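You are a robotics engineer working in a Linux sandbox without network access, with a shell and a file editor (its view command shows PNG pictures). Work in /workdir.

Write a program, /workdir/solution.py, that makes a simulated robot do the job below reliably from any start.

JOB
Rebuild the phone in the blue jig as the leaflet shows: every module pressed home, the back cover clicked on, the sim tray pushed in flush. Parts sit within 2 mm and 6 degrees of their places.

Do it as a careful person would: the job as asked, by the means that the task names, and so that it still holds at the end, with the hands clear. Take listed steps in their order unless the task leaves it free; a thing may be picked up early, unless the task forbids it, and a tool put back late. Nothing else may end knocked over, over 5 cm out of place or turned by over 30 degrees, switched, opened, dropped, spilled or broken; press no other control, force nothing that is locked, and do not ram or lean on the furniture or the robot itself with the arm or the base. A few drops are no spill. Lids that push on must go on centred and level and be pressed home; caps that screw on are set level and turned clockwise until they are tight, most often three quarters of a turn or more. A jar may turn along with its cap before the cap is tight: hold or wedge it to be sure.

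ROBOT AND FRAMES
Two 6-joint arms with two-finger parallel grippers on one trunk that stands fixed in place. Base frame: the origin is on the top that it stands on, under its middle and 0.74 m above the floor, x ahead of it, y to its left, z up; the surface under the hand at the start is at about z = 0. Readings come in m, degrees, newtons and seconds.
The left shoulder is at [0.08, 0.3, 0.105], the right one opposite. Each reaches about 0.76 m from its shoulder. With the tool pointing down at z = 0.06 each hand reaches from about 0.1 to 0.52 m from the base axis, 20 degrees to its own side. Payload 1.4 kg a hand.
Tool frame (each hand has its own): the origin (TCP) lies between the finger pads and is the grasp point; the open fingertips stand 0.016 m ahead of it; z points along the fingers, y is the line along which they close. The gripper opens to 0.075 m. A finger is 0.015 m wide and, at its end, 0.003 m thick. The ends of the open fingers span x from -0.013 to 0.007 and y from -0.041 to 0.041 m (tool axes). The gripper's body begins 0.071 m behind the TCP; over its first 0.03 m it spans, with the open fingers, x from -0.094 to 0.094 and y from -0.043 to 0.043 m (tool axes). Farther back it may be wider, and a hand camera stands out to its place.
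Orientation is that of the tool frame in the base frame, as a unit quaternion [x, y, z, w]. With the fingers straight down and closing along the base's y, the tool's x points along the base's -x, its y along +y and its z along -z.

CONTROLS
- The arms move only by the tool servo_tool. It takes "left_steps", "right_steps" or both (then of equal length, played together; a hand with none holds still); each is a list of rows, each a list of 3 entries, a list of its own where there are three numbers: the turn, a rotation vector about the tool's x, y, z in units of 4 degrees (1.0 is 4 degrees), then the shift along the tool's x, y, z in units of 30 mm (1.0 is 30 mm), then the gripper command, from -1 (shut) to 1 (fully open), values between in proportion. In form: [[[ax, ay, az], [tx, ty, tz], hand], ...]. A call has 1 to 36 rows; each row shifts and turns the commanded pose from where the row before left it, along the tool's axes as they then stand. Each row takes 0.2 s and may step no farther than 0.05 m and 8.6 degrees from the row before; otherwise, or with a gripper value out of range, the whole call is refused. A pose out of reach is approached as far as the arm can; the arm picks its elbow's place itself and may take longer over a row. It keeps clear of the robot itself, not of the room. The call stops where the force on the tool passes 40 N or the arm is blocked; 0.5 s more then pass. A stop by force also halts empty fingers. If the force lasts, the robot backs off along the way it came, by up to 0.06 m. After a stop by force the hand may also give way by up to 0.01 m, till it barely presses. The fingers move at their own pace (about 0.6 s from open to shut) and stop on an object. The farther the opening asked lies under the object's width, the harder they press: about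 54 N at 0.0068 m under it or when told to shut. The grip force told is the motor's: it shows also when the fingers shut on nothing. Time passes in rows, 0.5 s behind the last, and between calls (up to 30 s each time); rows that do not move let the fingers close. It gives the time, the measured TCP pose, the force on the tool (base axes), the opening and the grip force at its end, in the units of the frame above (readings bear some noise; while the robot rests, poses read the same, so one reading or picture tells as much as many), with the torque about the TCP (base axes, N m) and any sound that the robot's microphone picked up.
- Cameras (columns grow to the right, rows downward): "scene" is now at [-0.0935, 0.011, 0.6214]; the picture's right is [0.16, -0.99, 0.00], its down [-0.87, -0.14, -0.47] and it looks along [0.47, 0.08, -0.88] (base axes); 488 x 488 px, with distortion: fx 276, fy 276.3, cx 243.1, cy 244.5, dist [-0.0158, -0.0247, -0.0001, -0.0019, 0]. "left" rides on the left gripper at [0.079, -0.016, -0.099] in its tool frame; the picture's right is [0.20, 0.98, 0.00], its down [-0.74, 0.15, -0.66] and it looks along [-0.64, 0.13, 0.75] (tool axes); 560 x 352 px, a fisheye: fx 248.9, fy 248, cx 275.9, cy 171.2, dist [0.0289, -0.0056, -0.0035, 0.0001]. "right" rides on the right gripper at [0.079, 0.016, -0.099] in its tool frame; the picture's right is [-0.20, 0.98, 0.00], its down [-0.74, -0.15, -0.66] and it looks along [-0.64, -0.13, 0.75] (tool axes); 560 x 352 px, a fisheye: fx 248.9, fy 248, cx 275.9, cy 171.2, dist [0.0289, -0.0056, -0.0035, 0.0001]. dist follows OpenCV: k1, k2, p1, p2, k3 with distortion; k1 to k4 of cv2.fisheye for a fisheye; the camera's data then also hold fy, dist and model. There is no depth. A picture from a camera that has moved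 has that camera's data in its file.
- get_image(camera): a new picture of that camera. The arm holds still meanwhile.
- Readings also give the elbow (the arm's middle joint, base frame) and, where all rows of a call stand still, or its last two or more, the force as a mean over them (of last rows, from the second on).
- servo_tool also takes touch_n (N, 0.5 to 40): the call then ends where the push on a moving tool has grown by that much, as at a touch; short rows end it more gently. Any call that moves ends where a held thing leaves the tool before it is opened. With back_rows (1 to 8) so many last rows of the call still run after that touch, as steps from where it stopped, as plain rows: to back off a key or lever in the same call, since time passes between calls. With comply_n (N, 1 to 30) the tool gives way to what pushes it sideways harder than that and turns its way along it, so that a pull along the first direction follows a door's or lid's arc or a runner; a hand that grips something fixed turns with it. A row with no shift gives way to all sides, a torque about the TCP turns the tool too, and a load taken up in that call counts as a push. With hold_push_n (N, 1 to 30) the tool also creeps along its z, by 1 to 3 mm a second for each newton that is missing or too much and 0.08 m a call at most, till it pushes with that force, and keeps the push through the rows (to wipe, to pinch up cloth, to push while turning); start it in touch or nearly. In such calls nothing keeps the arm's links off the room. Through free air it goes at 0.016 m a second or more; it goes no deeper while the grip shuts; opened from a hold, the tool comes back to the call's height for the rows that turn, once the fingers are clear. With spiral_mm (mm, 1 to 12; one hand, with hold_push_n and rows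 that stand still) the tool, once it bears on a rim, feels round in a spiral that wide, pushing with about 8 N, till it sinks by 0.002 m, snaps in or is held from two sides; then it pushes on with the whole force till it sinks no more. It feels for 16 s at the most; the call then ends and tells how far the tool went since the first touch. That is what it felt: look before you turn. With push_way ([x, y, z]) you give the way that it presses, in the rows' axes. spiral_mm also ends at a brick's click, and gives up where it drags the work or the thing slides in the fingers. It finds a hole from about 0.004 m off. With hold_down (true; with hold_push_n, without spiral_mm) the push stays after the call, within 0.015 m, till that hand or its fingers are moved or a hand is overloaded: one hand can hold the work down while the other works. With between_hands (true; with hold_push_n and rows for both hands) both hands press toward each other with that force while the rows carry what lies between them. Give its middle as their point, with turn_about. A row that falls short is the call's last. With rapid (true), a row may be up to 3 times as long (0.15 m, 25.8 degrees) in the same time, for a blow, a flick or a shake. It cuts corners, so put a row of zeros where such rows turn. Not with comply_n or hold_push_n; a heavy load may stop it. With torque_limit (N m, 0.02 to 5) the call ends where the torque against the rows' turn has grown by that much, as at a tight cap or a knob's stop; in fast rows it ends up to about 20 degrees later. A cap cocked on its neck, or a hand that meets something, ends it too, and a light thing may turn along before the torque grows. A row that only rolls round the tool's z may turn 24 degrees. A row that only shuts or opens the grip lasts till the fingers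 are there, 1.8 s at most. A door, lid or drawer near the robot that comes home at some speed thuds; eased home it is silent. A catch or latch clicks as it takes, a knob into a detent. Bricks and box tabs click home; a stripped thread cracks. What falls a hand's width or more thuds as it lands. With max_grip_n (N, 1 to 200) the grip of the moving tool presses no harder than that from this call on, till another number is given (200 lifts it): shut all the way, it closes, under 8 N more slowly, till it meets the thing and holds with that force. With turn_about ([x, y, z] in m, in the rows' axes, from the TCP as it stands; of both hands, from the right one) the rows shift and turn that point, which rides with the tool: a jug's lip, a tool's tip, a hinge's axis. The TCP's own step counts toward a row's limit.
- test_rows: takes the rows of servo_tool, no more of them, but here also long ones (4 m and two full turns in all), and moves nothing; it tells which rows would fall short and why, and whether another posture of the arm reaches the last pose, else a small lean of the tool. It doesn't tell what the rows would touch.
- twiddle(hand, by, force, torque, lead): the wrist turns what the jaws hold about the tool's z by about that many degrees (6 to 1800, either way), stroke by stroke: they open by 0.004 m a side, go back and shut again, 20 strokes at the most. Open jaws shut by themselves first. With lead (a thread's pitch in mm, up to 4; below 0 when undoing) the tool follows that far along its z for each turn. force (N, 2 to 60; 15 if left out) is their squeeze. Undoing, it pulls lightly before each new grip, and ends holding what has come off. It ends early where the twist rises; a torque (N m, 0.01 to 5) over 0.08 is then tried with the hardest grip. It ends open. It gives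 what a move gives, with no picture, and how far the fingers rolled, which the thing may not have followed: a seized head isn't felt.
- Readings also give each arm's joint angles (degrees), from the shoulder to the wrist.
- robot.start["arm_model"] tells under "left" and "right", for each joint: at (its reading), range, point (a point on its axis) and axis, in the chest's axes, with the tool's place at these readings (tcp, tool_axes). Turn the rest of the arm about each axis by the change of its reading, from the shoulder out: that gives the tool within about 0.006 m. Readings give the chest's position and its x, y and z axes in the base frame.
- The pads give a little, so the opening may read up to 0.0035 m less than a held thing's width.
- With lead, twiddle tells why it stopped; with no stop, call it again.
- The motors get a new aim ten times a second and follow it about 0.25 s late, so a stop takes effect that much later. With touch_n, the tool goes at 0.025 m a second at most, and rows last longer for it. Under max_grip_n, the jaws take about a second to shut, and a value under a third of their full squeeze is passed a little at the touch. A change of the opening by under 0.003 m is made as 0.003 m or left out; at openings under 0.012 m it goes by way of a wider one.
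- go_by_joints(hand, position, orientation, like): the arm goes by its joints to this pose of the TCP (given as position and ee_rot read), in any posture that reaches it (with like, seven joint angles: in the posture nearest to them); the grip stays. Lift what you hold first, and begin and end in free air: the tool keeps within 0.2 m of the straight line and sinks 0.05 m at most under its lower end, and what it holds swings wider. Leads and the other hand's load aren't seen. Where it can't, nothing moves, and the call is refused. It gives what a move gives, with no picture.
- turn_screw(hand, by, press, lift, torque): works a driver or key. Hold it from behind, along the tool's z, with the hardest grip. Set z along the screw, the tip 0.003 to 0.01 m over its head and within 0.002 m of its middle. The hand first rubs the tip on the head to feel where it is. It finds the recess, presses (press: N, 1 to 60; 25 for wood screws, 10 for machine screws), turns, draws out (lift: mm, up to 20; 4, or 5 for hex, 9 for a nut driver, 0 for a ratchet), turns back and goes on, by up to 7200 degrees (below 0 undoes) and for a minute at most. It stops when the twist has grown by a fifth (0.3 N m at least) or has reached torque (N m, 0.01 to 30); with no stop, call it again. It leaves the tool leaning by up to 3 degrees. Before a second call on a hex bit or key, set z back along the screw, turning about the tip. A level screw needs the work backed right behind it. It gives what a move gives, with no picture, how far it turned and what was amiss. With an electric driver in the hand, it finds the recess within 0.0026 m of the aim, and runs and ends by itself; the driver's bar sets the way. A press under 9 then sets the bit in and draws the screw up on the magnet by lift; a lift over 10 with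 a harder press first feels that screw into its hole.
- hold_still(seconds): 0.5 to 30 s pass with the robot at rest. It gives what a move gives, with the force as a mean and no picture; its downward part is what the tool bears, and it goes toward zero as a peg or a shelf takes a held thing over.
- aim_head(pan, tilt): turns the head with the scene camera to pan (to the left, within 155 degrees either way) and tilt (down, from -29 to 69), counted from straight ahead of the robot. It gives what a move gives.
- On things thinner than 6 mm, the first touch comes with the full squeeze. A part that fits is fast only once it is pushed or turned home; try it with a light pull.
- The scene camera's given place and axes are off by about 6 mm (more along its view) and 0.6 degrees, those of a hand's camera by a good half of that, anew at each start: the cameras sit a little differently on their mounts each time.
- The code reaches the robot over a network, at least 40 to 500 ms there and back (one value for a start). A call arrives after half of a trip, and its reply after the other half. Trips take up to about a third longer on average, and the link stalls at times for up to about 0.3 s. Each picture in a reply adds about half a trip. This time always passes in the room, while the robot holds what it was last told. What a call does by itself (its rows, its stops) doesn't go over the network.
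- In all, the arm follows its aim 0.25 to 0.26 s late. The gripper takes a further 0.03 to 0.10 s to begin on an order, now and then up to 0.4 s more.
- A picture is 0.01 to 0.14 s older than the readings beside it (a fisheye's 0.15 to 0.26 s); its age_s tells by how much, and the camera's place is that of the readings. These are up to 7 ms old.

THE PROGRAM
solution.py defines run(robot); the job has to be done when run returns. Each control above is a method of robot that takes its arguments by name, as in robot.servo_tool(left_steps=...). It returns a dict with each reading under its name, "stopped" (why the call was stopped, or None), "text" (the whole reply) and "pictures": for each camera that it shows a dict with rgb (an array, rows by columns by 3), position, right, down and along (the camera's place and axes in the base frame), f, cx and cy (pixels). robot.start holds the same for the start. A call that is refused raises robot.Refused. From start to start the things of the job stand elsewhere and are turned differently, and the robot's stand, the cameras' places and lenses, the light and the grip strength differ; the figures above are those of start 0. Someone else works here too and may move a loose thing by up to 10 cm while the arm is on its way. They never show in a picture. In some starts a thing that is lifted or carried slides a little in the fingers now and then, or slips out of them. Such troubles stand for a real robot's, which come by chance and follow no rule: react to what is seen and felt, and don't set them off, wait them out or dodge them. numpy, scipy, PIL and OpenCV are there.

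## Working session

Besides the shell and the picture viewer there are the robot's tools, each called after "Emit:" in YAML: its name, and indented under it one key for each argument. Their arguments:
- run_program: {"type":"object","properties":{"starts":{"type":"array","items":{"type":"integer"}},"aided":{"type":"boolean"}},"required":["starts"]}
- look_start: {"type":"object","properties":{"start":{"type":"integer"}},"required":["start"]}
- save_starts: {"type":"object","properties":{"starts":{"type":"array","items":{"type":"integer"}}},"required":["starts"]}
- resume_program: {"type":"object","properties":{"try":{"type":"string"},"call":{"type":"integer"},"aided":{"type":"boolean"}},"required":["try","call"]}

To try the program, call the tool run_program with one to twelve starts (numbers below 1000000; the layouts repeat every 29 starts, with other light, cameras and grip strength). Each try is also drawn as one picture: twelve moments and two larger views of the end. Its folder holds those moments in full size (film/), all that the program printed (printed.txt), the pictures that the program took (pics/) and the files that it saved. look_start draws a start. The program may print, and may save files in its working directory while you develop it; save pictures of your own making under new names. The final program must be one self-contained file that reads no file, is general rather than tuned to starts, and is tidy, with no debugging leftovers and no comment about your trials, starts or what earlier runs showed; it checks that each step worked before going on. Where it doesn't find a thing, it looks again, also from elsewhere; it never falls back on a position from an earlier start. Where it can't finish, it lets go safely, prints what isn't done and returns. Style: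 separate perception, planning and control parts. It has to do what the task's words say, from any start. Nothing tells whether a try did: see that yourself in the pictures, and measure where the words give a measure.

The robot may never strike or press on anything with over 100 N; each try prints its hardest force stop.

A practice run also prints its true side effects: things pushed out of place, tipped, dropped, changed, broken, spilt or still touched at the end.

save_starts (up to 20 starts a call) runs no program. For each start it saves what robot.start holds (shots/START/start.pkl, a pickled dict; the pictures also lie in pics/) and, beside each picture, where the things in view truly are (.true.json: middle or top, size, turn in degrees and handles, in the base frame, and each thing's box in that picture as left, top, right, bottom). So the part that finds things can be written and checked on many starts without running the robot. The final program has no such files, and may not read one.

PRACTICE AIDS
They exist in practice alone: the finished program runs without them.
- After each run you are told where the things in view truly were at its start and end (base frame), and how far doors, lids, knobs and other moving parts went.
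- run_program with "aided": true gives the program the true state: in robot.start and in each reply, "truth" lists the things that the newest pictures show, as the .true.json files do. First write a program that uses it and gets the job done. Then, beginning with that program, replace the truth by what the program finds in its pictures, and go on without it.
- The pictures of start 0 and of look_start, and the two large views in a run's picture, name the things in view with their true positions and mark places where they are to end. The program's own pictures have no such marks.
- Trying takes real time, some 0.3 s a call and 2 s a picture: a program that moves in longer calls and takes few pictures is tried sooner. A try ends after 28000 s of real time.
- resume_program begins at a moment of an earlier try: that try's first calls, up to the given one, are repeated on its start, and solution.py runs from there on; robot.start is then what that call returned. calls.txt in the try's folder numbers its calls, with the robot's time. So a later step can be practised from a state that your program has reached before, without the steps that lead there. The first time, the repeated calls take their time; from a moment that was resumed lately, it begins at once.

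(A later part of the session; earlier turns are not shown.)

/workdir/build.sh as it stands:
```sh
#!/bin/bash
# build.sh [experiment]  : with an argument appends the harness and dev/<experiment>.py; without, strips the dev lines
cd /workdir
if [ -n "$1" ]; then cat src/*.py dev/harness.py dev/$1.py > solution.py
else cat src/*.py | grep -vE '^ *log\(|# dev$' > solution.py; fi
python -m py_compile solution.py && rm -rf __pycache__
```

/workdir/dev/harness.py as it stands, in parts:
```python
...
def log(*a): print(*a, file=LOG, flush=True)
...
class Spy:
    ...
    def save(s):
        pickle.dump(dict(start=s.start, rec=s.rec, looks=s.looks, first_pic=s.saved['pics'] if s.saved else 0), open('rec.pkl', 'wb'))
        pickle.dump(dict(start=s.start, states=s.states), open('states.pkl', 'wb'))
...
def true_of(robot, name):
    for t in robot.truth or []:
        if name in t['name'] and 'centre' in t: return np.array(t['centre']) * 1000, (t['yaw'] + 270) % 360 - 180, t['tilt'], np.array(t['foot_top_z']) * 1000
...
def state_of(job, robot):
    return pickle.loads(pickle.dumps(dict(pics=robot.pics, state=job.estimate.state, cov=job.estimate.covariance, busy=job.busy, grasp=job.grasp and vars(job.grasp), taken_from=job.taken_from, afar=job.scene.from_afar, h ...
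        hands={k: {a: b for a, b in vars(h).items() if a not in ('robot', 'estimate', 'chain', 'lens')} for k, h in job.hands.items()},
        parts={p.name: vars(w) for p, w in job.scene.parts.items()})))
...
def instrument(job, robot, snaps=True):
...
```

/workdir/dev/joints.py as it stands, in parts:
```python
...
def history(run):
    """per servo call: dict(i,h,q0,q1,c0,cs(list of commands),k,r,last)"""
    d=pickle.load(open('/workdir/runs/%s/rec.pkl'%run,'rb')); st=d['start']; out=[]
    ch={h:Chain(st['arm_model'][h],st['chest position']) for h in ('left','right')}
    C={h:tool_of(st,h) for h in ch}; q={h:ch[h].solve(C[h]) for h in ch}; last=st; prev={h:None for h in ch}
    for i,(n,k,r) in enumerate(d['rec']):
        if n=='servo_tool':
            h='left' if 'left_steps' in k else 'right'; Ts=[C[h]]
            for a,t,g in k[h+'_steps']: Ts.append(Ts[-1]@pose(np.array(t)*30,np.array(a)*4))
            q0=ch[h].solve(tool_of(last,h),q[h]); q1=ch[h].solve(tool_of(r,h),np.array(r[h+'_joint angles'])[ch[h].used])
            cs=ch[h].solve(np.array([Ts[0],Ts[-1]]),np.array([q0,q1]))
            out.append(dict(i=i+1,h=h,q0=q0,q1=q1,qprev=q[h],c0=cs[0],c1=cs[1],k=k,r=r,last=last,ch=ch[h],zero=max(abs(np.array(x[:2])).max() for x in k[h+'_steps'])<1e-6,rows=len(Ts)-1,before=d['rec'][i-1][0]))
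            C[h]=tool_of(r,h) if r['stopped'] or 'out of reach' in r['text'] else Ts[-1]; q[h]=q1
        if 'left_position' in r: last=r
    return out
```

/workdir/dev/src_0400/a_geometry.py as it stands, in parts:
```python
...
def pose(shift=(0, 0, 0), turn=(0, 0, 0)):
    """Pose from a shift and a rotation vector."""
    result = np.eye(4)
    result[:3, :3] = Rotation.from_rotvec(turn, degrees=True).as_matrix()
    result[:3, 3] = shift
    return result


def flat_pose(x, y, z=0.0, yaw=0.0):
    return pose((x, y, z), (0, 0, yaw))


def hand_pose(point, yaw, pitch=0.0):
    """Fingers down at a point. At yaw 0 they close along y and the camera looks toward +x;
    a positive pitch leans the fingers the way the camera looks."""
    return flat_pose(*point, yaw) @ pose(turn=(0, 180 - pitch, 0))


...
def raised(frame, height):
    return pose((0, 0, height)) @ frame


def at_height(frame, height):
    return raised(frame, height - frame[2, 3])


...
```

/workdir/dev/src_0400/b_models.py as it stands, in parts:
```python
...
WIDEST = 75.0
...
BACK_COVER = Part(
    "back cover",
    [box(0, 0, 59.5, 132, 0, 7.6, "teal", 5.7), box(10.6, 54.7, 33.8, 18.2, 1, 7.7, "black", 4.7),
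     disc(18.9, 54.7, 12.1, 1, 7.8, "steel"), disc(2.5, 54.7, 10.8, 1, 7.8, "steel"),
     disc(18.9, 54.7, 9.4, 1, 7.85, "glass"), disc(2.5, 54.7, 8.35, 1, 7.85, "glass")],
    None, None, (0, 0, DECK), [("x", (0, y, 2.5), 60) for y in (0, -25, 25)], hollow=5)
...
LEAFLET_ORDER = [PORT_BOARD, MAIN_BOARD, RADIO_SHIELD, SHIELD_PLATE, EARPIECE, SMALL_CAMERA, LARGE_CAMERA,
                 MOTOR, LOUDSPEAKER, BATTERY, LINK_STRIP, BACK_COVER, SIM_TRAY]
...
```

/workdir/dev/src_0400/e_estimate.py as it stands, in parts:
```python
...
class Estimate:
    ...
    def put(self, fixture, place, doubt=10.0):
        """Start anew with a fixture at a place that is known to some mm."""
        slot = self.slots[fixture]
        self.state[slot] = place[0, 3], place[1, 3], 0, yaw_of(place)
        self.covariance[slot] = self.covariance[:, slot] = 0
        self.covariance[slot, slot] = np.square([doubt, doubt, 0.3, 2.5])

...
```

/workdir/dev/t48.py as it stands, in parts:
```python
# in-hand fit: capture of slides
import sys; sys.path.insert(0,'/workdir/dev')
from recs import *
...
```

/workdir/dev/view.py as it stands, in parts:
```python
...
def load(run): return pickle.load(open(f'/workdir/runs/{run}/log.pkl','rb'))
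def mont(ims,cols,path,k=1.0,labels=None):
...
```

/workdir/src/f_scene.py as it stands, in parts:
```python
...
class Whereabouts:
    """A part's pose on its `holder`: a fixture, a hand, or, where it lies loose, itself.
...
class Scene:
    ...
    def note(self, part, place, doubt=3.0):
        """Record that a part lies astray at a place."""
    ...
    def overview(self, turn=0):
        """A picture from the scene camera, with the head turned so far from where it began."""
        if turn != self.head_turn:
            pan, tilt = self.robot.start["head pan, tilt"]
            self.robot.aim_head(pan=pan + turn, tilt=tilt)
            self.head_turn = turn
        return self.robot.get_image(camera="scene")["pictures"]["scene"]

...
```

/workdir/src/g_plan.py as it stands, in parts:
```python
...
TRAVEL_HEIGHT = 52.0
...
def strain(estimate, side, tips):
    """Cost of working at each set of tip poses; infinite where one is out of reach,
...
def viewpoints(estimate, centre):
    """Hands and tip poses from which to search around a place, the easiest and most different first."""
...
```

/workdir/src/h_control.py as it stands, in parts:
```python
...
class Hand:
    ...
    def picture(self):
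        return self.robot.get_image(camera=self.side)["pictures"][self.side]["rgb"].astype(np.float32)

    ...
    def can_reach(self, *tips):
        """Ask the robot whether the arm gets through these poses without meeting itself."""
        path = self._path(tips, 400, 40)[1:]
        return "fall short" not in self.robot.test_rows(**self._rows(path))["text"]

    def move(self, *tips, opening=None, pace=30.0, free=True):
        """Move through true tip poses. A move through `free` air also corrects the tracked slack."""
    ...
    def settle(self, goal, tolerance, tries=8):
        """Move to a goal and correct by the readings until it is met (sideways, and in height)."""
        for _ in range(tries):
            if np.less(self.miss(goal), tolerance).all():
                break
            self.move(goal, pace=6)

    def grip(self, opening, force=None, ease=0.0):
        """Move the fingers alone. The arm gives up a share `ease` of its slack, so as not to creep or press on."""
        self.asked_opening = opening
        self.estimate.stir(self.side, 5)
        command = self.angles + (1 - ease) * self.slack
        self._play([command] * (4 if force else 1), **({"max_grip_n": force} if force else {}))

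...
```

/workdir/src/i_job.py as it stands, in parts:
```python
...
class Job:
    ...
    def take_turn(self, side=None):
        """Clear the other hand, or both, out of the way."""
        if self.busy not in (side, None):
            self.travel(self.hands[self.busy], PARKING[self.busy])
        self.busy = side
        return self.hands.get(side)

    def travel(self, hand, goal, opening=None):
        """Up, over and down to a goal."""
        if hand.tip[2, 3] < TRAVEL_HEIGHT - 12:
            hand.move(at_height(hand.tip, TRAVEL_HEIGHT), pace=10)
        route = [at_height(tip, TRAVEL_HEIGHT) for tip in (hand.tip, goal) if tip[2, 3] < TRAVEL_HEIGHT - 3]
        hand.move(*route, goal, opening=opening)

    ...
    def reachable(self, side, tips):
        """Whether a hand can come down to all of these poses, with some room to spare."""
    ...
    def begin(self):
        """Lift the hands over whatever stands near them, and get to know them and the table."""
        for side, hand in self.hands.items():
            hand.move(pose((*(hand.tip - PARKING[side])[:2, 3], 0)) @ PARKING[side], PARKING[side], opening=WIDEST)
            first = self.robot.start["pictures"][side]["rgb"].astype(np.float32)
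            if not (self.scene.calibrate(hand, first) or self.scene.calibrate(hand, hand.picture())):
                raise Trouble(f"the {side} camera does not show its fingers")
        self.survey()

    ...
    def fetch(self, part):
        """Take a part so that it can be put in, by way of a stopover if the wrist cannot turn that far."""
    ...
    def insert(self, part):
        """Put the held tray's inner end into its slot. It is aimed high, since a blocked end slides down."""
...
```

```bash
cd /workdir && awk '/^DROP radio/{f=1} /^RESULT radio/{f=0} f' runs/028_start40/log.txt | grep -v "picture\|^afar" | cut -c1-200 | head -48; cat dev/sheet.py
```

```text
DROP radio shield 2 4 [337.49 156.    47.26]
TROUBLE radio shield injected drop
== @107 recover radio shield wall 207
   #108 servo left rows 4 {'max_grip_n': 15.0} t=134.7 F=[0.4, 0.2, 0.1] op=0.0 gf=43.1 
   #109 servo left rows 1  t=135.7 F=[0.0, -0.4, 0.9] op=16.9 gf=0.0 
== @109 survey wall 210
   #110 servo left rows 11  t=138.6 F=[0.5, 0.6, -0.9] op=16.9 gf=0.0 
== @111 find radio shield  wall 215
   #112 test every row is in reach
   #113 servo left rows 15  t=144.7 F=[-0.4, 0.0, -0.4] op=74.9 gf=0.0 
search [(0.81, 0.56, array([366., 189.,   5.]), 4, 28), (0.81, 0.56, array([366., 189.,   5.]), -176, 28), (0.74, 0.63, array([367., 189.,   6.]), 95, 20), (0.74, 0.63, array([367., 189.,   6.]), -85,
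== @114 fetch radio shield wall 226
== @114 choose radio shield  wall 226
   #115 test every row is in reach
== @115 pick radio shield left yaw 0 pitch 0 cost 0.0 wall 230
   #116 servo left rows 4  t=150.6 F=[-4.9, -0.6, -0.5] op=54.0 gf=0.1 
L26 jig m0.90 s3.1 jump [ 1.2 -0.4  0.6] tip [44.1 59.7 52.5] | m0.63 e0.62 px614 rel [ 31.4  28.   -7.4 -23.4  32.3  82.5] TRUE [364. 189.   6.] 4 tilt 150
   #118 servo left rows 3  t=153.0 F=[1.7, 1.7, 1.1] op=18.4 gf=0.5 
L27 jig m0.88 s3.5 jump [0.3 1.2 0.4] tip [42.4 66.7 24. ] | m0.74 e0.79 px441 rel [ 28.8  30.6 -22.  -23.9  40.5  86.8] TRUE [364. 189.   6.] 4 tilt 150
   #120 servo left rows 4  t=155.4 F=[-4.2, -3.1, 10.4] op=18.0 gf=0.1 
   #121 servo left rows 5  t=157.1 F=[-0.4, -4.0, 13.2] op=18.0 gf=0.1 
   #122 servo left rows 5  t=158.8 F=[-2.1, -3.2, 17.8] op=18.0 gf=0.0 
   #123 servo left rows 5  t=160.5 F=[-2.4, -6.2, 20.5] op=17.6 gf=0.1 
   #124 servo left rows 5  t=162.1 F=[0.6, -8.3, 23.8] op=17.6 gf=0.1 
   #125 servo left rows 4  t=163.6 F=[-1.7, -7.8, 25.1] op=17.6 gf=0.1 
   #126 servo left rows 4  t=165.0 F=[-2.1, -8.0, 28.1] op=17.6 gf=0.1 
   #127 servo left rows 4  t=166.4 F=[-2.4, -9.3, 28.1] op=17.6 gf=0.1 
L28 jig m0.65 s12.6 jump [-1.3 -1.3  4.8] tip [48.7 62.3 26.3] | m0.72 e0.59 px492 rel [ 28.4  35.9 -22.2 -23.2  39.5  82.7] TRUE [364. 189.   6.] 4 tilt 150
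   #129 servo left rows 4  t=168.8 F=[-1.6, -11.1, 27.8] op=17.6 gf=0.1 
   #130 servo left rows 3  t=170.1 F=[-2.2, -11.6, 28.2] op=17.6 gf=0.1 
   #131 servo left rows 3  t=171.3 F=[-2.0, -11.6, 28.3] op=17.6 gf=0.1 
   #132 servo left rows 3  t=172.5 F=[-2.7, -13.3, 29.6] op=17.6 gf=0.1 
   #133 servo left rows 3  t=173.8 F=[-3.3, -12.3, 31.7] op=17.6 gf=0.0 
   #134 servo left rows 3  t=175.1 F=[-2.5, -13.7, 32.6] op=17.6 gf=0.1 
   #135 servo left rows 3  t=176.3 F=[-2.4, -13.6, 34.2] op=17.6 gf=0.0 
   #136 servo left rows 3  t=177.7 F=[-0.4, -1.2, 2.4] op=18.4 gf=0.1 NOTE ['stops so far: 1, the hardest at 40 N', 'stopped in row 3 (left hand): the force on the tool passed its limit at 40 N (the r
TROUBLE radio shield the left hand did not get through: stopped in row 3 (left hand): the force on the tool passed its limit at 40 N (the readings are from after the stop); the commanded pose is now t
== @136 recover radio shield wall 274
== @136 survey wall 274
   #137 servo left rows 4  t=179.1 F=[0.2, 0.0, -0.2] op=18.4 gf=0.0 NOTE ['stops so far: 1, the hardest at 40 N']
   #138 servo left rows 18  t=183.4 F=[0.5, -0.2, 0.0] op=18.4 gf=0.1 NOTE ['stops so far: 1, the hardest at 40 N']
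== @139 find radio shield  wall 282
   #140 test every row is in reach
   #141 servo left rows 16  t=189.9 F=[-0.5, 0.4, 0.4] op=74.9 gf=0.0 NOTE ['stops so far: 1, the hardest at 40 N']
search [(0.78, 0.74, array([362., 191.,   6.]), -172, 27), (0.78, 0.74, array([362., 191.,   6.]), 8, 27), (0.78, 0.64, array([361., 192.,   6.]), -82, 31), (0.76, 0.62, array([361., 196.,  27.]), -17
== @142 fetch radio shield wall 293
== @142 choose radio shield  wall 293
   #143 test every row is in reach
import cv2, numpy as np, glob, sys
run=sys.argv[1]; cols=int(sys.argv[2]); sel=sys.argv[3:]
fs=sorted(glob.glob('/workdir/runs/%s/L*.png'%run)) if not sel else ['/workdir/runs/%s/L%03d.png'%(run,int(n)) for n in sel]
ims=[cv2.putText(cv2.imread(f),f[-8:-4],(3,14),0,0.5,(0,255,255)) for f in fs]
W=max(i.shape[1] for i in ims); H=max(i.shape[0] for i in ims)
ims=[cv2.copyMakeBorder(i,0,H-i.shape[0],0,W-i.shape[1],cv2.BORDER_CONSTANT) for i in ims]
while len(ims)%cols: ims.append(ims[0]*0)
cv2.imwrite('/workdir/pics/a.png', np.vstack([np.hstack(ims[i:i+cols]) for i in range(0,len(ims),cols)]))
```

```bash
cd /workdir && ls runs/028_start40/pics | sed -n 20,32p; cat > dev/pic.py <<'EOF'
# pic.py RUN:N ... : the N-th pictures of a run (as numbered in log.txt), upright, side by side
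import sys, pickle, numpy as np, cv2
sys.path.insert(0,'/workdir/dev')
from view import mont
out=[]; cache={}
cols=int(sys.argv[1]); k=float(sys.argv[2])
for a in sys.argv[3:]:
    run,ns=a.split(':')
    if run not in cache: cache[run]=pickle.load(open('/workdir/runs/%s/rec.pkl'%run,'rb'))
    d=cache[run]; pics=[(kk['camera'],r) for n,kk,r in d['rec'] if n=='get_image']
    for n in ns.split(','):
        cam,r=pics[int(n)-1-d.get('first_pic',0)]; im=r['pictures'][cam]['rgb']
        im=np.ascontiguousarray(im if cam=='scene' else im[::-1,::-1])
        out.append(cv2.putText(cv2.copyMakeBorder(im[:352] if cam!='scene' else im[60:412],0,0,0,560-im.shape[1],cv2.BORDER_CONSTANT),n,(3,14),0,0.5,(255,255,0)))
mont(out,cols,'/workdir/pics/a.png',k)
EOF
python dev/pic.py 2 1.4 028_start40:25,26,27,28
```

```text
037_right.png
048_right.json
048_right.png
053_right.json
053_right.png
056_right.json
056_right.png
060_right.json
060_right.png
071_left.json
071_left.png
073_left.json
073_left.png
```

View /workdir/pics/a.png

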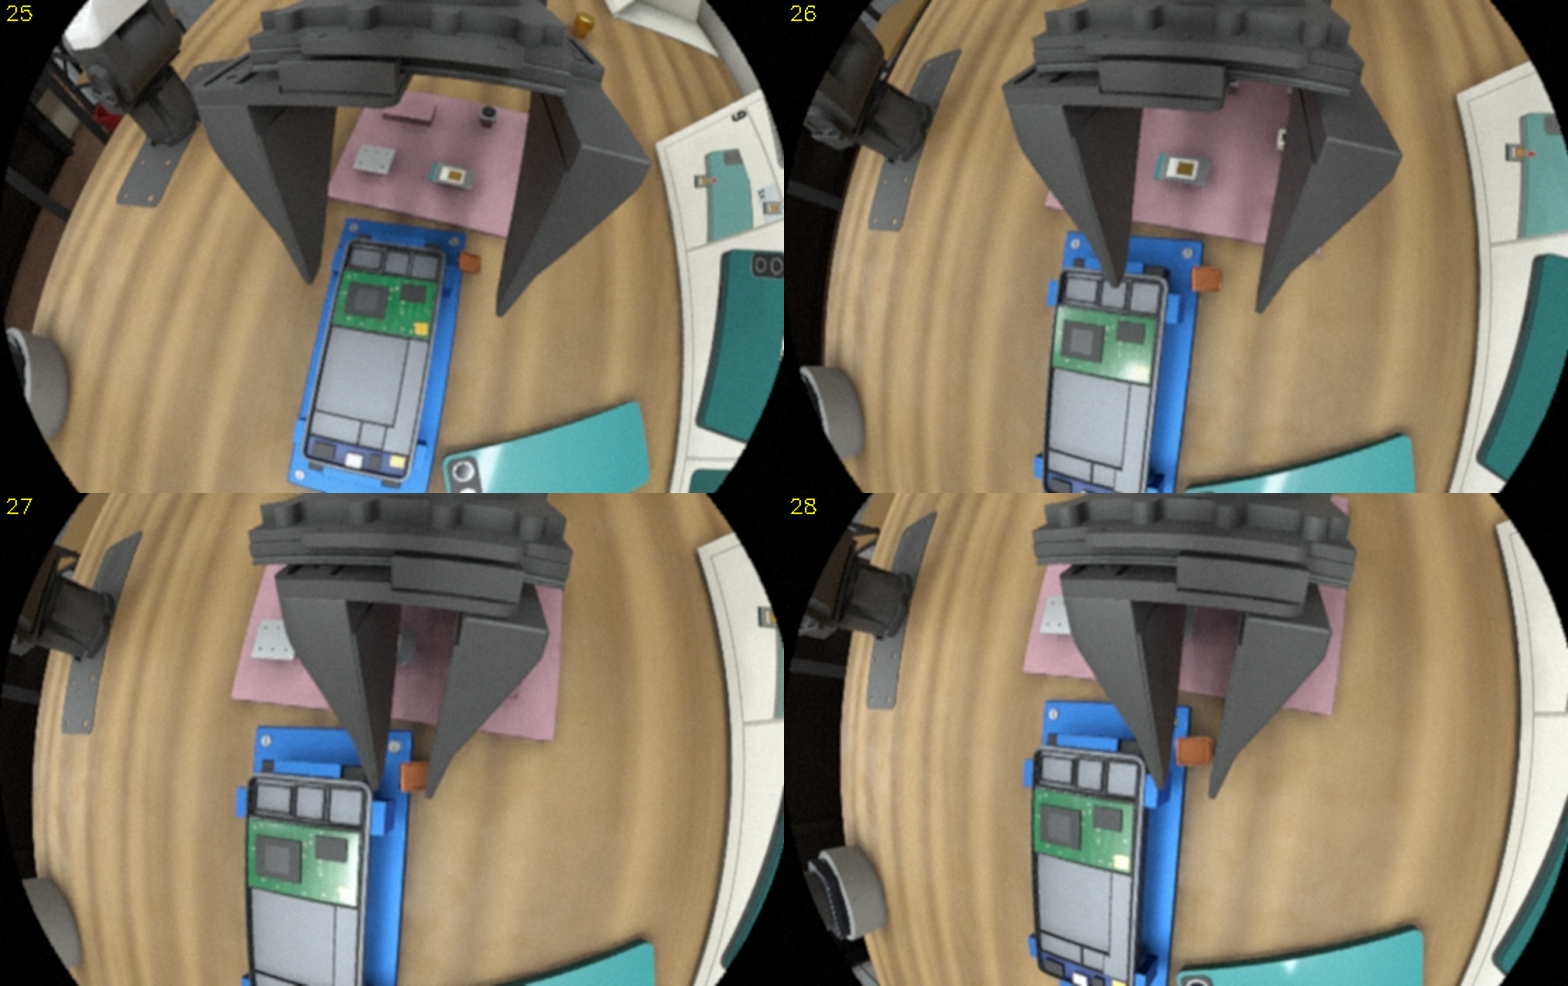

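```bash
cd /workdir && awk '/^DROP shield/{f=1} /^RESULT shield/{f=0} f' runs/028_start40/log.txt | grep -E "picture|^search" | cut -c1-100 | head -12;  awk '/^DROP radio/{f=1} /^RESULT radio/{f=0} f' runs/028_start41/log.txt | grep -E "picture|^search" | cut -c1-100 | head -8
```

```text
   #284 picture 56 scene
   #287 picture 57 left
search []
   #290 picture 58 left
search []
   #293 picture 59 left
search []
   #297 picture 60 right
search []
   #301 picture 61 left
search []
   #304 picture 62 left
   #135 picture 30 scene
   #138 picture 31 left
search [(0.52, 0.32, array([388., 152.,   7.]), -160, 20), (0.52, 0.32, array([388., 152.,   7.]), 2
   #141 picture 32 left
search [(0.6, 0.49, array([412., 137.,   7.]), 7, 13), (0.6, 0.49, array([412., 137.,   7.]), -173, 
   #144 picture 33 left
   #146 picture 34 left
   #147 picture 35 left
```

```bash
cd /workdir && python dev/pic.py 2 1.4 028_start40:57,58 028_start41:30,31,32,33
```

```text
(no output)
```

View /workdir/pics/a.png

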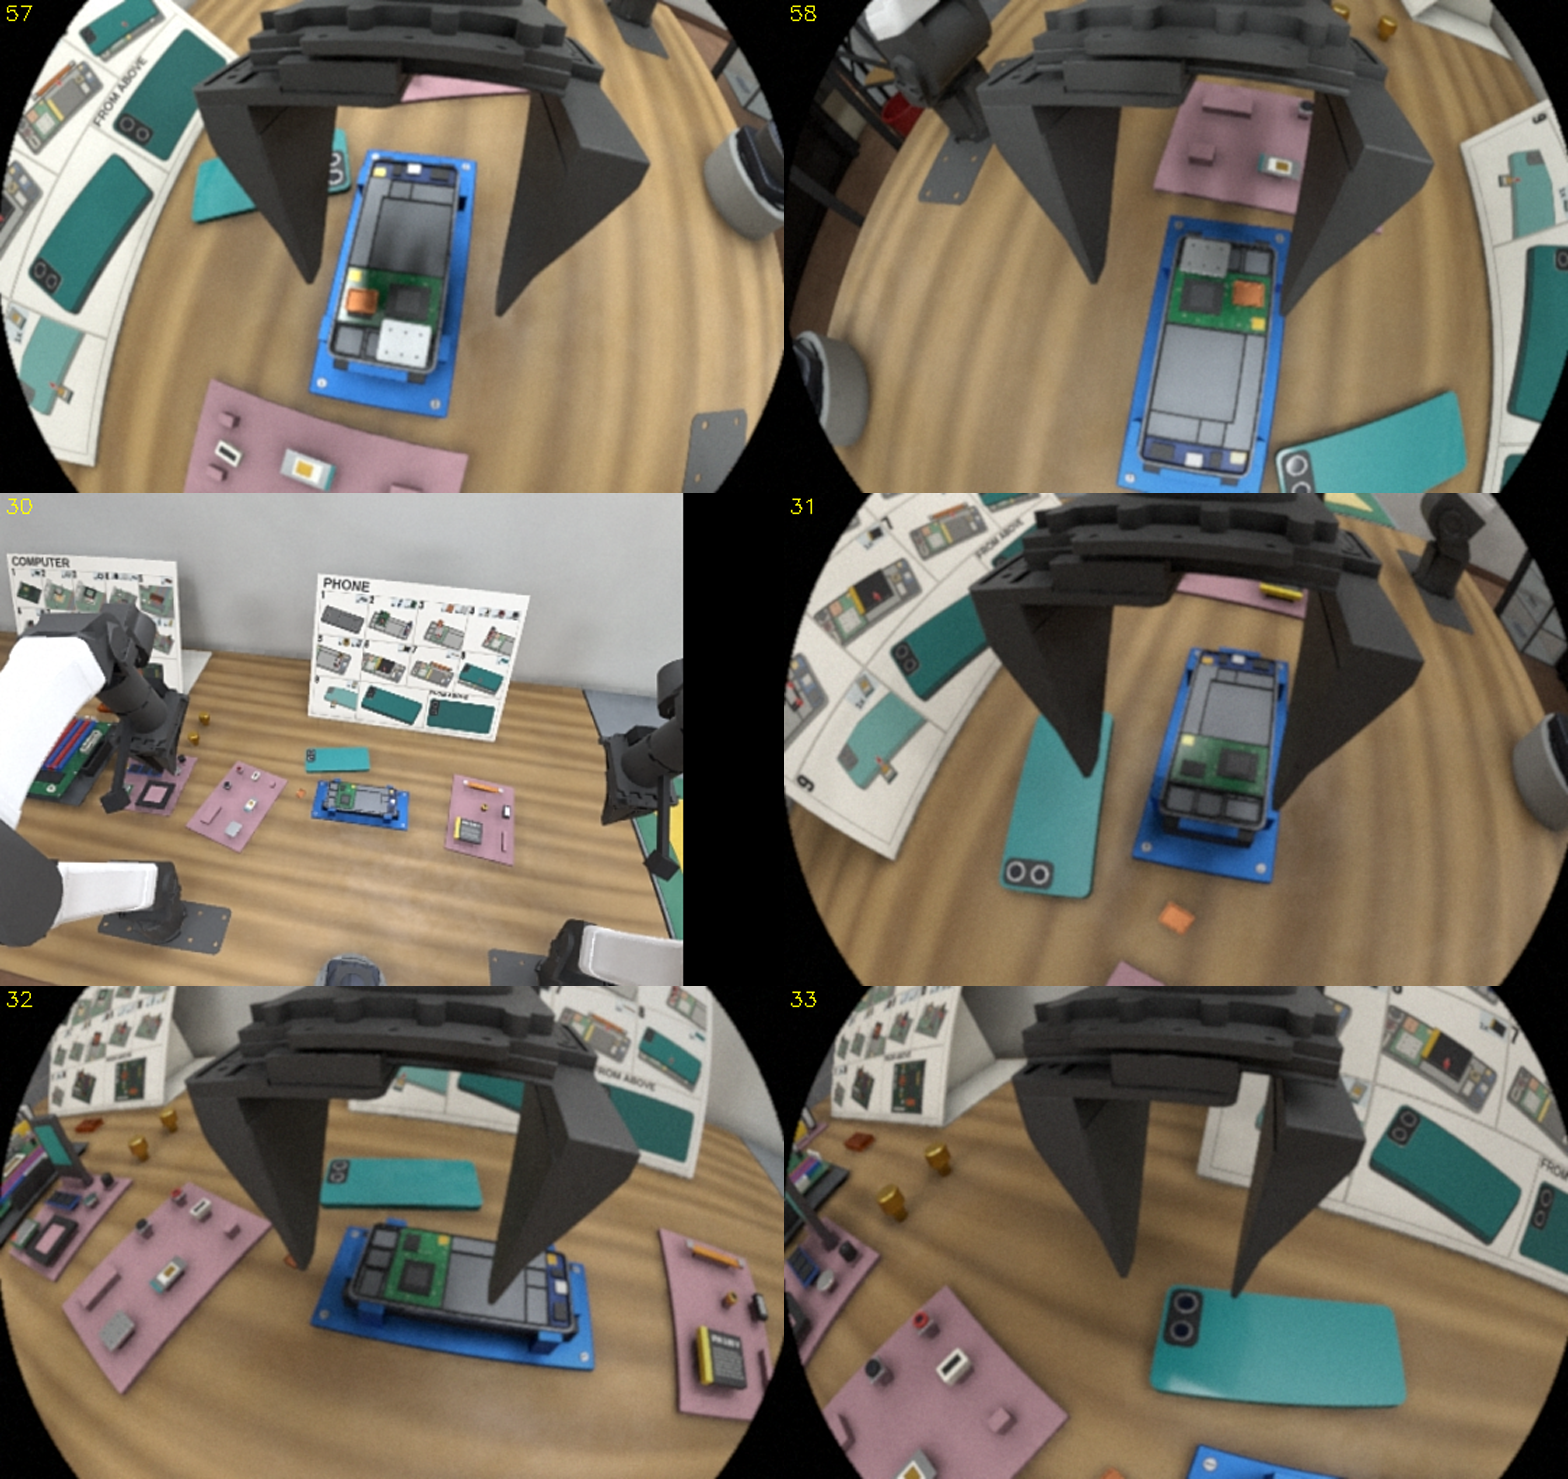

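```bash
cd /workdir
cat > dev/exp16.py <<'EOF'
def main(robot):
    # every part is dropped, often turned over, and then pictured from far and near
    job = Job(robot); instrument(job, robot, False); job.begin(); rng = np.random.default_rng(int(abs(robot.start['left_position'][2]) * 1e5) + 2)
    shots = []
    def shoot(hand, part, centre, kind):
        state = state_of(job, robot); image = hand.picture()
        shots.append(dict(state=state, image=image.astype(np.uint8), side=hand.side, part=part.name, centre=centre, kind=kind, truth=true_of(robot, part.name), frame=true_of(robot, 'phone frame'), n=robot.pics))
        pickle.dump(dict(start=robot.start, shots=shots), open('shots.pkl', 'wb'))
    for part in LEAFLET_ORDER:
        try:
            job.fetch(part); hand = job.hands[job.grasp.side]
            hand.move(at_height(hand.tip, TRAVEL_HEIGHT), pace=10)
            seat = job.seat(part)[:3, 3]; share = rng.choice([rng.random(), 1.0], p=(0.65, 0.35))
            goal = hand.tip; goal[:2, 3] += share * (seat[:2] + rng.normal(0, 14, 2) - goal[:2, 3])
            options = [raised(goal, 30) @ pose(turn=(0, a, 0)) for a in rng.permutation([-75, 75])] if rng.random() < 0.55 and part is not BACK_COVER else []
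            options = [t for t in options if strain(job.estimate, hand.side, [[t]])[0] < np.inf and hand.can_reach(raised(goal, 30), t)]
            if options: hand.move(raised(hand.tip, 30), raised(goal, 30), options[0])
            else: hand.move(goal)
            hand.grip(job.grasp.width + 8)
            centre = hand.tip[:3, 3] * (1, 1, 0) + np.r_[rng.normal(0, 25, 2), 0]
            if options: hand.move(raised(goal, 30))
            job.scene.note(part, flat_pose(*centre[:2])); t = None
            for side, tip in [v for v in viewpoints(job.estimate, centre) if v[0] == hand.side][:4]:
                if sum(s['part'] == part.name for s in shots) < 2 and job.reachable(side, [tip]):
                    job.travel(hand, tip, WIDEST); shoot(hand, part, centre, 'far'); t = shots[-1]['truth'] or t
            log('DROP', part.name, bool(options), t)
            if t is not None:
                n = 0
                for yaw in rng.permutation(8) * 45:
                    tip = flat_pose(*t[0][:2], 0, yaw) @ hand_pose((12, 0, TRAVEL_HEIGHT - 4), 0)
                    if n < 2 and strain(job.estimate, hand.side, [[tip]])[0] < 9 and job.reachable(hand.side, [tip]):
                        job.travel(hand, tip, WIDEST); shoot(hand, part, t[0], 'near'); n += 1
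            job.scene.parts[part] = Whereabouts(part.name, np.eye(4)); job.estimate.put(part.name, flat_pose(900, 900))
        except (Trouble, robot.Refused) as t: log('TROUBLE', t)
    job.take_turn()
EOF
./build.sh exp16
```

```text
(no output)
```

Emit:
run_program:
  starts: [44,45,46,47]
  aided: true

```text
start 44: the program ran to its end; ended at 543 s after 355 calls; force stops 0; side effects: none; picture: runs/029_start44/film.png
truly, at the start (base frame, m): earpiece middle [0.355, 0.178, 0.017], turned -87.0 degrees; vibration motor middle [0.341, -0.191, 0.017], turned -94.0 degrees; phone battery middle [0.283, -0.16, 0.017], turned -94.0 degrees; loaded sim tray middle [0.298, 0.149, 0.015], turned -87.0 degrees; main board middle [0.248, 0.205, 0.016], turned -87.0 degrees; shield plate middle [0.241, 0.147, 0.015], turned -87.0 degrees; radio shield middle [0.356, 0.14, 0.015], turned -87.0 degrees; large camera middle [0.311, 0.214, 0.018], turned -87.0 degrees; small camera middle [0.353, 0.216, 0.018], turned -87.0 degrees; port board middle [0.279, -0.226, 0.016], turned -94.0 degrees; loudspeaker middle [0.338, -0.231, 0.017], turned -94.0 degrees; link strip middle [0.387, -0.188, 0.017], turned -94.0 degrees; back cover middle [0.169, 0.037, 0.004], turned -175.0 degrees; thumb nut middle [0.418, 0.34, 0.015], turned 90.0 degrees; beeper middle [0.362, 0.344, 0.014], turned -90.0 degrees; coin battery middle [0.332, 0.344, 0.016], turned -90.0 degrees
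truly, at the end (base frame, m): earpiece middle [0.346, 0.155, 0.009], turned -88.0 degrees; phone battery middle [0.32, -0.088, 0.033], turned -98.0 degrees; loaded sim tray middle [0.312, 0.032, 0.03], turned -87.0 degrees; main board middle [0.279, 0.198, 0.011], turned -166.0 degrees; shield plate middle [0.25, 0.085, 0.002], turned 52.0 degrees; radio shield middle [0.361, 0.108, 0.002], turned -91.0 degrees; port board middle [0.322, -0.07, 0.04], turned -92.0 degrees; loudspeaker middle [0.339, -0.17, 0.009], turned -94.0 degrees; link strip middle [0.333, -0.02, 0.031], turned -69.0 degrees; back cover middle [0.32, -0.04, 0.04], turned -174.0 degrees; socket clamp middle [0.272, 0.358, 0.016], turned -90.0 degrees; chip rest middle [0.308, 0.39, 0.01], turned -90.0 degrees; processor middle [0.266, 0.43, 0.017], turned -90.0 degrees; hard disk middle [0.36, 0.42, 0.056], turned 0.0 degrees; flash drive middle [0.324, 0.408, 0.016], turned -90.0 degrees; thumb nut middle [0.418, 0.34, 0.015], turned 90.0 degrees

start 45: the program ran to its end; ended at 479 s after 344 calls; force stops 0; side effects: none; picture: runs/029_start45/film.png
truly, at the start (base frame, m): earpiece middle [0.296, 0.277, 0.017], turned -101.0 degrees; phone battery middle [0.152, -0.062, 0.017], turned -99.0 degrees; loaded sim tray middle [0.234, 0.262, 0.015], turned -101.0 degrees; main board middle [0.199, 0.328, 0.016], turned -101.0 degrees; shield plate middle [0.178, 0.273, 0.015], turned -101.0 degrees; radio shield middle [0.289, 0.239, 0.015], turned -101.0 degrees; large camera middle [0.262, 0.322, 0.018], turned -101.0 degrees; small camera middle [0.303, 0.314, 0.018], turned -101.0 degrees; port board middle [0.143, -0.128, 0.016], turned -99.0 degrees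; loudspeaker middle [0.201, -0.137, 0.017], turned -99.0 degrees; link strip middle [0.254, -0.099, 0.017], turned -99.0 degrees; back cover middle [0.112, 0.115, 0.004], turned 171.0 degrees; thumb nut middle [0.428, 0.44, 0.015], turned 90.0 degrees; thumb nut middle [0.368, 0.44, 0.015], turned 90.0 degrees; phone leaflet middle [0.522, 0.167, 0.133], turned -101.0 degrees; beeper middle [0.312, 0.444, 0.014], turned -90.0 degrees
truly, at the end (base frame, m): earpiece middle [0.22, 0.109, 0.006], turned -92.0 degrees; vibration motor middle [0.218, -0.018, 0.003], turned -148.0 degrees; phone battery middle [0.271, 0.009, 0.037], turned -54.0 degrees; loaded sim tray middle [0.24, 0.276, 0.007], turned -105.0 degrees; main board middle [0.225, 0.251, 0.013], turned -110.0 degrees; shield plate middle [0.209, 0.151, 0.002], turned -109.0 degrees; large camera middle [0.255, 0.125, 0.029], turned 100.0 degrees; port board middle [0.264, -0.034, 0.002], turned 87.0 degrees; loudspeaker middle [0.245, 0.011, 0.033], turned -85.0 degrees; link strip middle [0.315, -0.009, 0.009], turned 178.0 degrees; back cover middle [0.043, 0.142, 0.004], turned 173.0 degrees; board rest middle [0.237, 0.29, 0.008], turned -101.0 degrees; socket clamp middle [0.222, 0.458, 0.016], turned -90.0 degrees; coin battery middle [0.282, 0.444, 0.016], turned -90.0 degrees; chip rest middle [0.258, 0.49, 0.01], turned -90.0 degrees; thumb nut middle [0.368, 0.44, 0.015], turned 90.0 degrees

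start 46: the program ran to its end; ended at 508 s after 344 calls; force stops 0; side effects: none; picture: runs/029_start46/film.png
truly, at the start (base frame, m): earpiece middle [0.338, 0.333, 0.017], turned -106.0 degrees; phone battery middle [0.192, -0.087, 0.017], turned -70.0 degrees; loaded sim tray middle [0.275, 0.324, 0.015], turned -106.0 degrees; main board middle [0.246, 0.393, 0.016], turned -106.0 degrees; shield plate middle [0.22, 0.34, 0.015], turned -106.0 degrees; radio shield middle [0.328, 0.296, 0.015], turned -106.0 degrees; large camera middle [0.308, 0.381, 0.018], turned -106.0 degrees; small camera middle [0.349, 0.369, 0.018], turned -106.0 degrees; port board middle [0.215, -0.149, 0.016], turned -70.0 degrees; loudspeaker middle [0.27, -0.129, 0.017], turned -70.0 degrees; link strip middle [0.298, -0.071, 0.017], turned -70.0 degrees; back cover middle [0.381, 0.077, 0.004], turned -129.0 degrees; board rest middle [0.281, 0.351, 0.008], turned -106.0 degrees; thumb nut middle [0.368, 0.49, 0.015], turned 90.0 degrees; thumb nut middle [0.428, 0.49, 0.015], turned 90.0 degrees; open phone frame middle [0.268, 0.12, 0.026], turned -90.0 degrees
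truly, at the end (base frame, m): earpiece middle [0.331, 0.316, 0.015], turned 75.0 degrees; vibration motor middle [0.259, 0.022, 0.006], turned -1.0 degrees; loaded sim tray middle [0.256, 0.207, 0.008], turned -93.0 degrees; main board middle [0.244, 0.226, 0.005], turned -99.0 degrees; shield plate middle [0.189, 0.317, 0.008], turned -56.0 degrees; large camera middle [0.313, 0.27, 0.007], turned -104.0 degrees; small camera middle [0.249, 0.176, 0.029], turned -173.0 degrees; port board middle [0.252, 0.067, 0.031], turned -68.0 degrees; loudspeaker middle [0.277, -0.067, 0.009], turned -77.0 degrees; link strip middle [0.305, -0.069, 0.01], turned -72.0 degrees; back cover middle [0.255, 0.123, 0.036], turned -132.0 degrees; board rest middle [0.281, 0.351, 0.008], turned -106.0 degrees; socket clamp middle [0.222, 0.508, 0.016], turned -90.0 degrees; open phone frame middle [0.268, 0.12, 0.026], turned -90.0 degrees; chip rest middle [0.258, 0.54, 0.01], turned -90.0 degrees; flash drive middle [0.274, 0.558, 0.016], turned -90.0 degrees

start 47: the program ran to its end; ended at 520 s after 353 calls; force stops 0; side effects: none; picture: runs/029_start47/film.png
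truly, at the start (base frame, m): earpiece middle [0.344, 0.259, 0.017], turned -84.0 degrees; vibration motor middle [0.224, -0.199, 0.017], turned -101.0 degrees; phone battery middle [0.17, -0.162, 0.017], turned -101.0 degrees; loaded sim tray middle [0.289, 0.226, 0.015], turned -84.0 degrees; main board middle [0.236, 0.279, 0.016], turned -84.0 degrees; shield plate middle [0.232, 0.22, 0.015], turned -84.0 degrees; radio shield middle [0.348, 0.221, 0.015], turned -84.0 degrees; large camera middle [0.298, 0.292, 0.018], turned -84.0 degrees; small camera middle [0.34, 0.296, 0.018], turned -84.0 degrees; port board middle [0.158, -0.227, 0.016], turned -101.0 degrees; loudspeaker middle [0.216, -0.238, 0.017], turned -101.0 degrees; link strip middle [0.27, -0.202, 0.017], turned -101.0 degrees; back cover middle [0.163, 0.023, 0.004], turned 14.0 degrees; thumb nut middle [0.418, 0.39, 0.015], turned 90.0 degrees; beeper middle [0.362, 0.394, 0.014], turned -90.0 degrees; coin battery middle [0.332, 0.394, 0.016], turned -90.0 degrees
truly, at the end (base frame, m): earpiece middle [0.164, 0.113, 0.003], turned 108.0 degrees; vibration motor middle [0.297, -0.037, 0.03], turned -103.0 degrees; phone battery middle [0.171, -0.162, 0.017], turned -101.0 degrees; loaded sim tray middle [0.334, 0.024, 0.029], turned -65.0 degrees; main board middle [0.271, 0.175, 0.002], turned -84.0 degrees; shield plate middle [0.344, 0.192, 0.006], turned -162.0 degrees; radio shield middle [0.37, 0.148, 0.002], turned -82.0 degrees; small camera middle [0.499, 0.109, 0.006], turned 10.0 degrees; port board middle [0.213, -0.171, 0.016], turned -102.0 degrees; loudspeaker middle [0.295, -0.087, 0.006], turned -51.0 degrees; link strip middle [0.28, -0.082, 0.012], turned -40.0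 degrees; back cover middle [0.371, -0.006, 0.025], turned 14.0 degrees; socket clamp middle [0.272, 0.408, 0.016], turned -90.0 degrees; board rest middle [0.284, 0.254, 0.008], turned -84.0 degrees; chip rest middle [0.308, 0.44, 0.01], turned -90.0 degrees; hard disk middle [0.36, 0.47, 0.056], turned 0.0 degrees
```

```bash
cd /workdir; for r in runs/029_start*; do echo $r; grep -E "^DROP|TROUBLE|ADOPT" $r/log.txt | sed 's/array//g' | cut -c1-130; done
```

```text
runs/029_start44
DROP port board False (([ 285., -144.,   23.]), -4.0, 0, ([20., 25.]))
DROP main board True (([279., 198.,  11.]), -76.0, 165, ([ 4., 18.]))
DROP radio shield True (([361., 108.,   2.]), -1.0, 0, ([0., 3.]))
DROP shield plate True (([250.,  85.,   2.]), 142.0, 180, ([0., 3.]))
DROP earpiece False (([346., 155.,   9.]), 2.0, 0, ([ 6., 12.]))
DROP small camera True (([297., 183.,  12.]), 85.0, 15, ([ 6., 17.]))
DROP large camera False (([298., 193.,  12.]), 14.0, 147, ([ 4., 19.]))
DROP vibration motor True (([324., -73.,  28.]), 0.0, 0, ([25., 31.]))
DROP loudspeaker True (([ 339., -170.,    9.]), -4.0, 0, ([ 6., 13.]))
DROP battery False (([320., -88.,  33.]), -8.0, 3, ([28., 38.]))
DROP link strip True (([334., -21.,  31.]), 21.0, 2, ([27., 35.]))
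DROP back cover False (([320., -40.,  40.]), -84.0, 11, ([28., 52.]))
DROP sim tray False (([312.,  32.,  30.]), 3.0, 19, ([26., 33.]))
runs/029_start45
DROP port board True (([259., -45.,   8.]), -1.0, 0, ([ 6., 11.]))
DROP main board False (([225., 251.,  13.]), -20.0, 21, ([ 6., 20.]))
DROP radio shield False (([270., 234.,  15.]), 106.0, 90, ([ 6., 23.]))
DROP shield plate False (([209., 151.,   2.]), -19.0, 0, ([0., 3.]))
DROP earpiece True (([220., 109.,   6.]), -2.0, 28, ([ 0., 13.]))
DROP small camera False (([292., 263.,  10.]), -19.0, 0, ([ 6., 14.]))
DROP large camera False (([255., 125.,  29.]), -170.0, 168, ([24., 35.]))
DROP vibration motor True (([218., -18.,   3.]), -58.0, 0, ([0., 6.]))
DROP loudspeaker False (([247.,  12.,  33.]), -9.0, 0, ([30., 36.]))
DROP battery True (([271.,   9.,  37.]), 36.0, 15, ([26., 47.]))
DROP link strip True (([315.,  -9.,   9.]), -92.0, 90, ([ 0., 19.]))
TROUBLE the back cover is not where it was
TROUBLE no hand can take the sim tray where it lies
runs/029_start46
DROP port board False (([252.,  68.,  31.]), 25.0, 4, ([27., 36.]))
DROP main board False (([244., 226.,   5.]), -9.0, 10, ([ 0., 10.]))
DROP radio shield False (([273., 173.,  29.]), -12.0, 15, ([24., 33.]))
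DROP shield plate False (([189., 317.,   8.]), 34.0, 180, ([6., 9.]))
DROP earpiece True (([331., 316.,  15.]), 165.0, 90, ([ 6., 23.]))
DROP small camera False (([257., 175.,  30.]), -80.0, 163, ([24., 35.]))
DROP large camera False (([313., 270.,   7.]), -14.0, 90, ([ 0., 13.]))
DROP vibration motor False (([259.,  22.,   6.]), 89.0, 90, ([-2., 14.]))
DROP loudspeaker True (([277., -67.,   9.]), 13.0, 0, ([ 6., 13.]))
DROP battery False (([264., 113.,  32.]), 16.0, 3, ([27., 36.]))
TROUBLE the link strip is not where it was
DROP back cover False (([255., 123.,  36.]), -42.0, 5, ([30., 42.]))
DROP sim tray False (([256., 207.,   8.]), -3.0, 7, ([ 6., 10.]))
runs/029_start47
DROP port board False (([ 208., -172.,   17.]), -12.0, 19, ([ 6., 28.]))
DROP main board False (([271., 175.,   2.]), 6.0, 0, ([0., 3.]))
DROP radio shield True (([370., 148.,   2.]), 8.0, 0, ([0., 3.]))
DROP shield plate True (([344., 193.,   6.]), -72.0, 165, ([ 0., 11.]))
DROP earpiece False (([164., 113.,   3.]), -162.0, 180, ([0., 6.]))
DROP small camera True (([499., 109.,   6.]), 100.0, 90, ([ 0., 12.]))
DROP large camera False (([313., 176.,   4.]), 4.0, 0, ([0., 8.]))
DROP vibration motor False (([297., -37.,  30.]), -13.0, 90, ([23., 37.]))
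DROP loudspeaker True (([295., -87.,   6.]), 43.0, 90, ([ 0., 12.]))
TROUBLE the battery is not where it was
DROP link strip True (([280., -82.,  12.]), 50.0, 17, ([-2., 25.]))
DROP back cover False (([361.,   3.,  28.]), 99.0, 21, ([ 0., 56.]))
DROP sim tray False (([334.,  24.,  29.]), 25.0, 12, ([25., 33.]))
```

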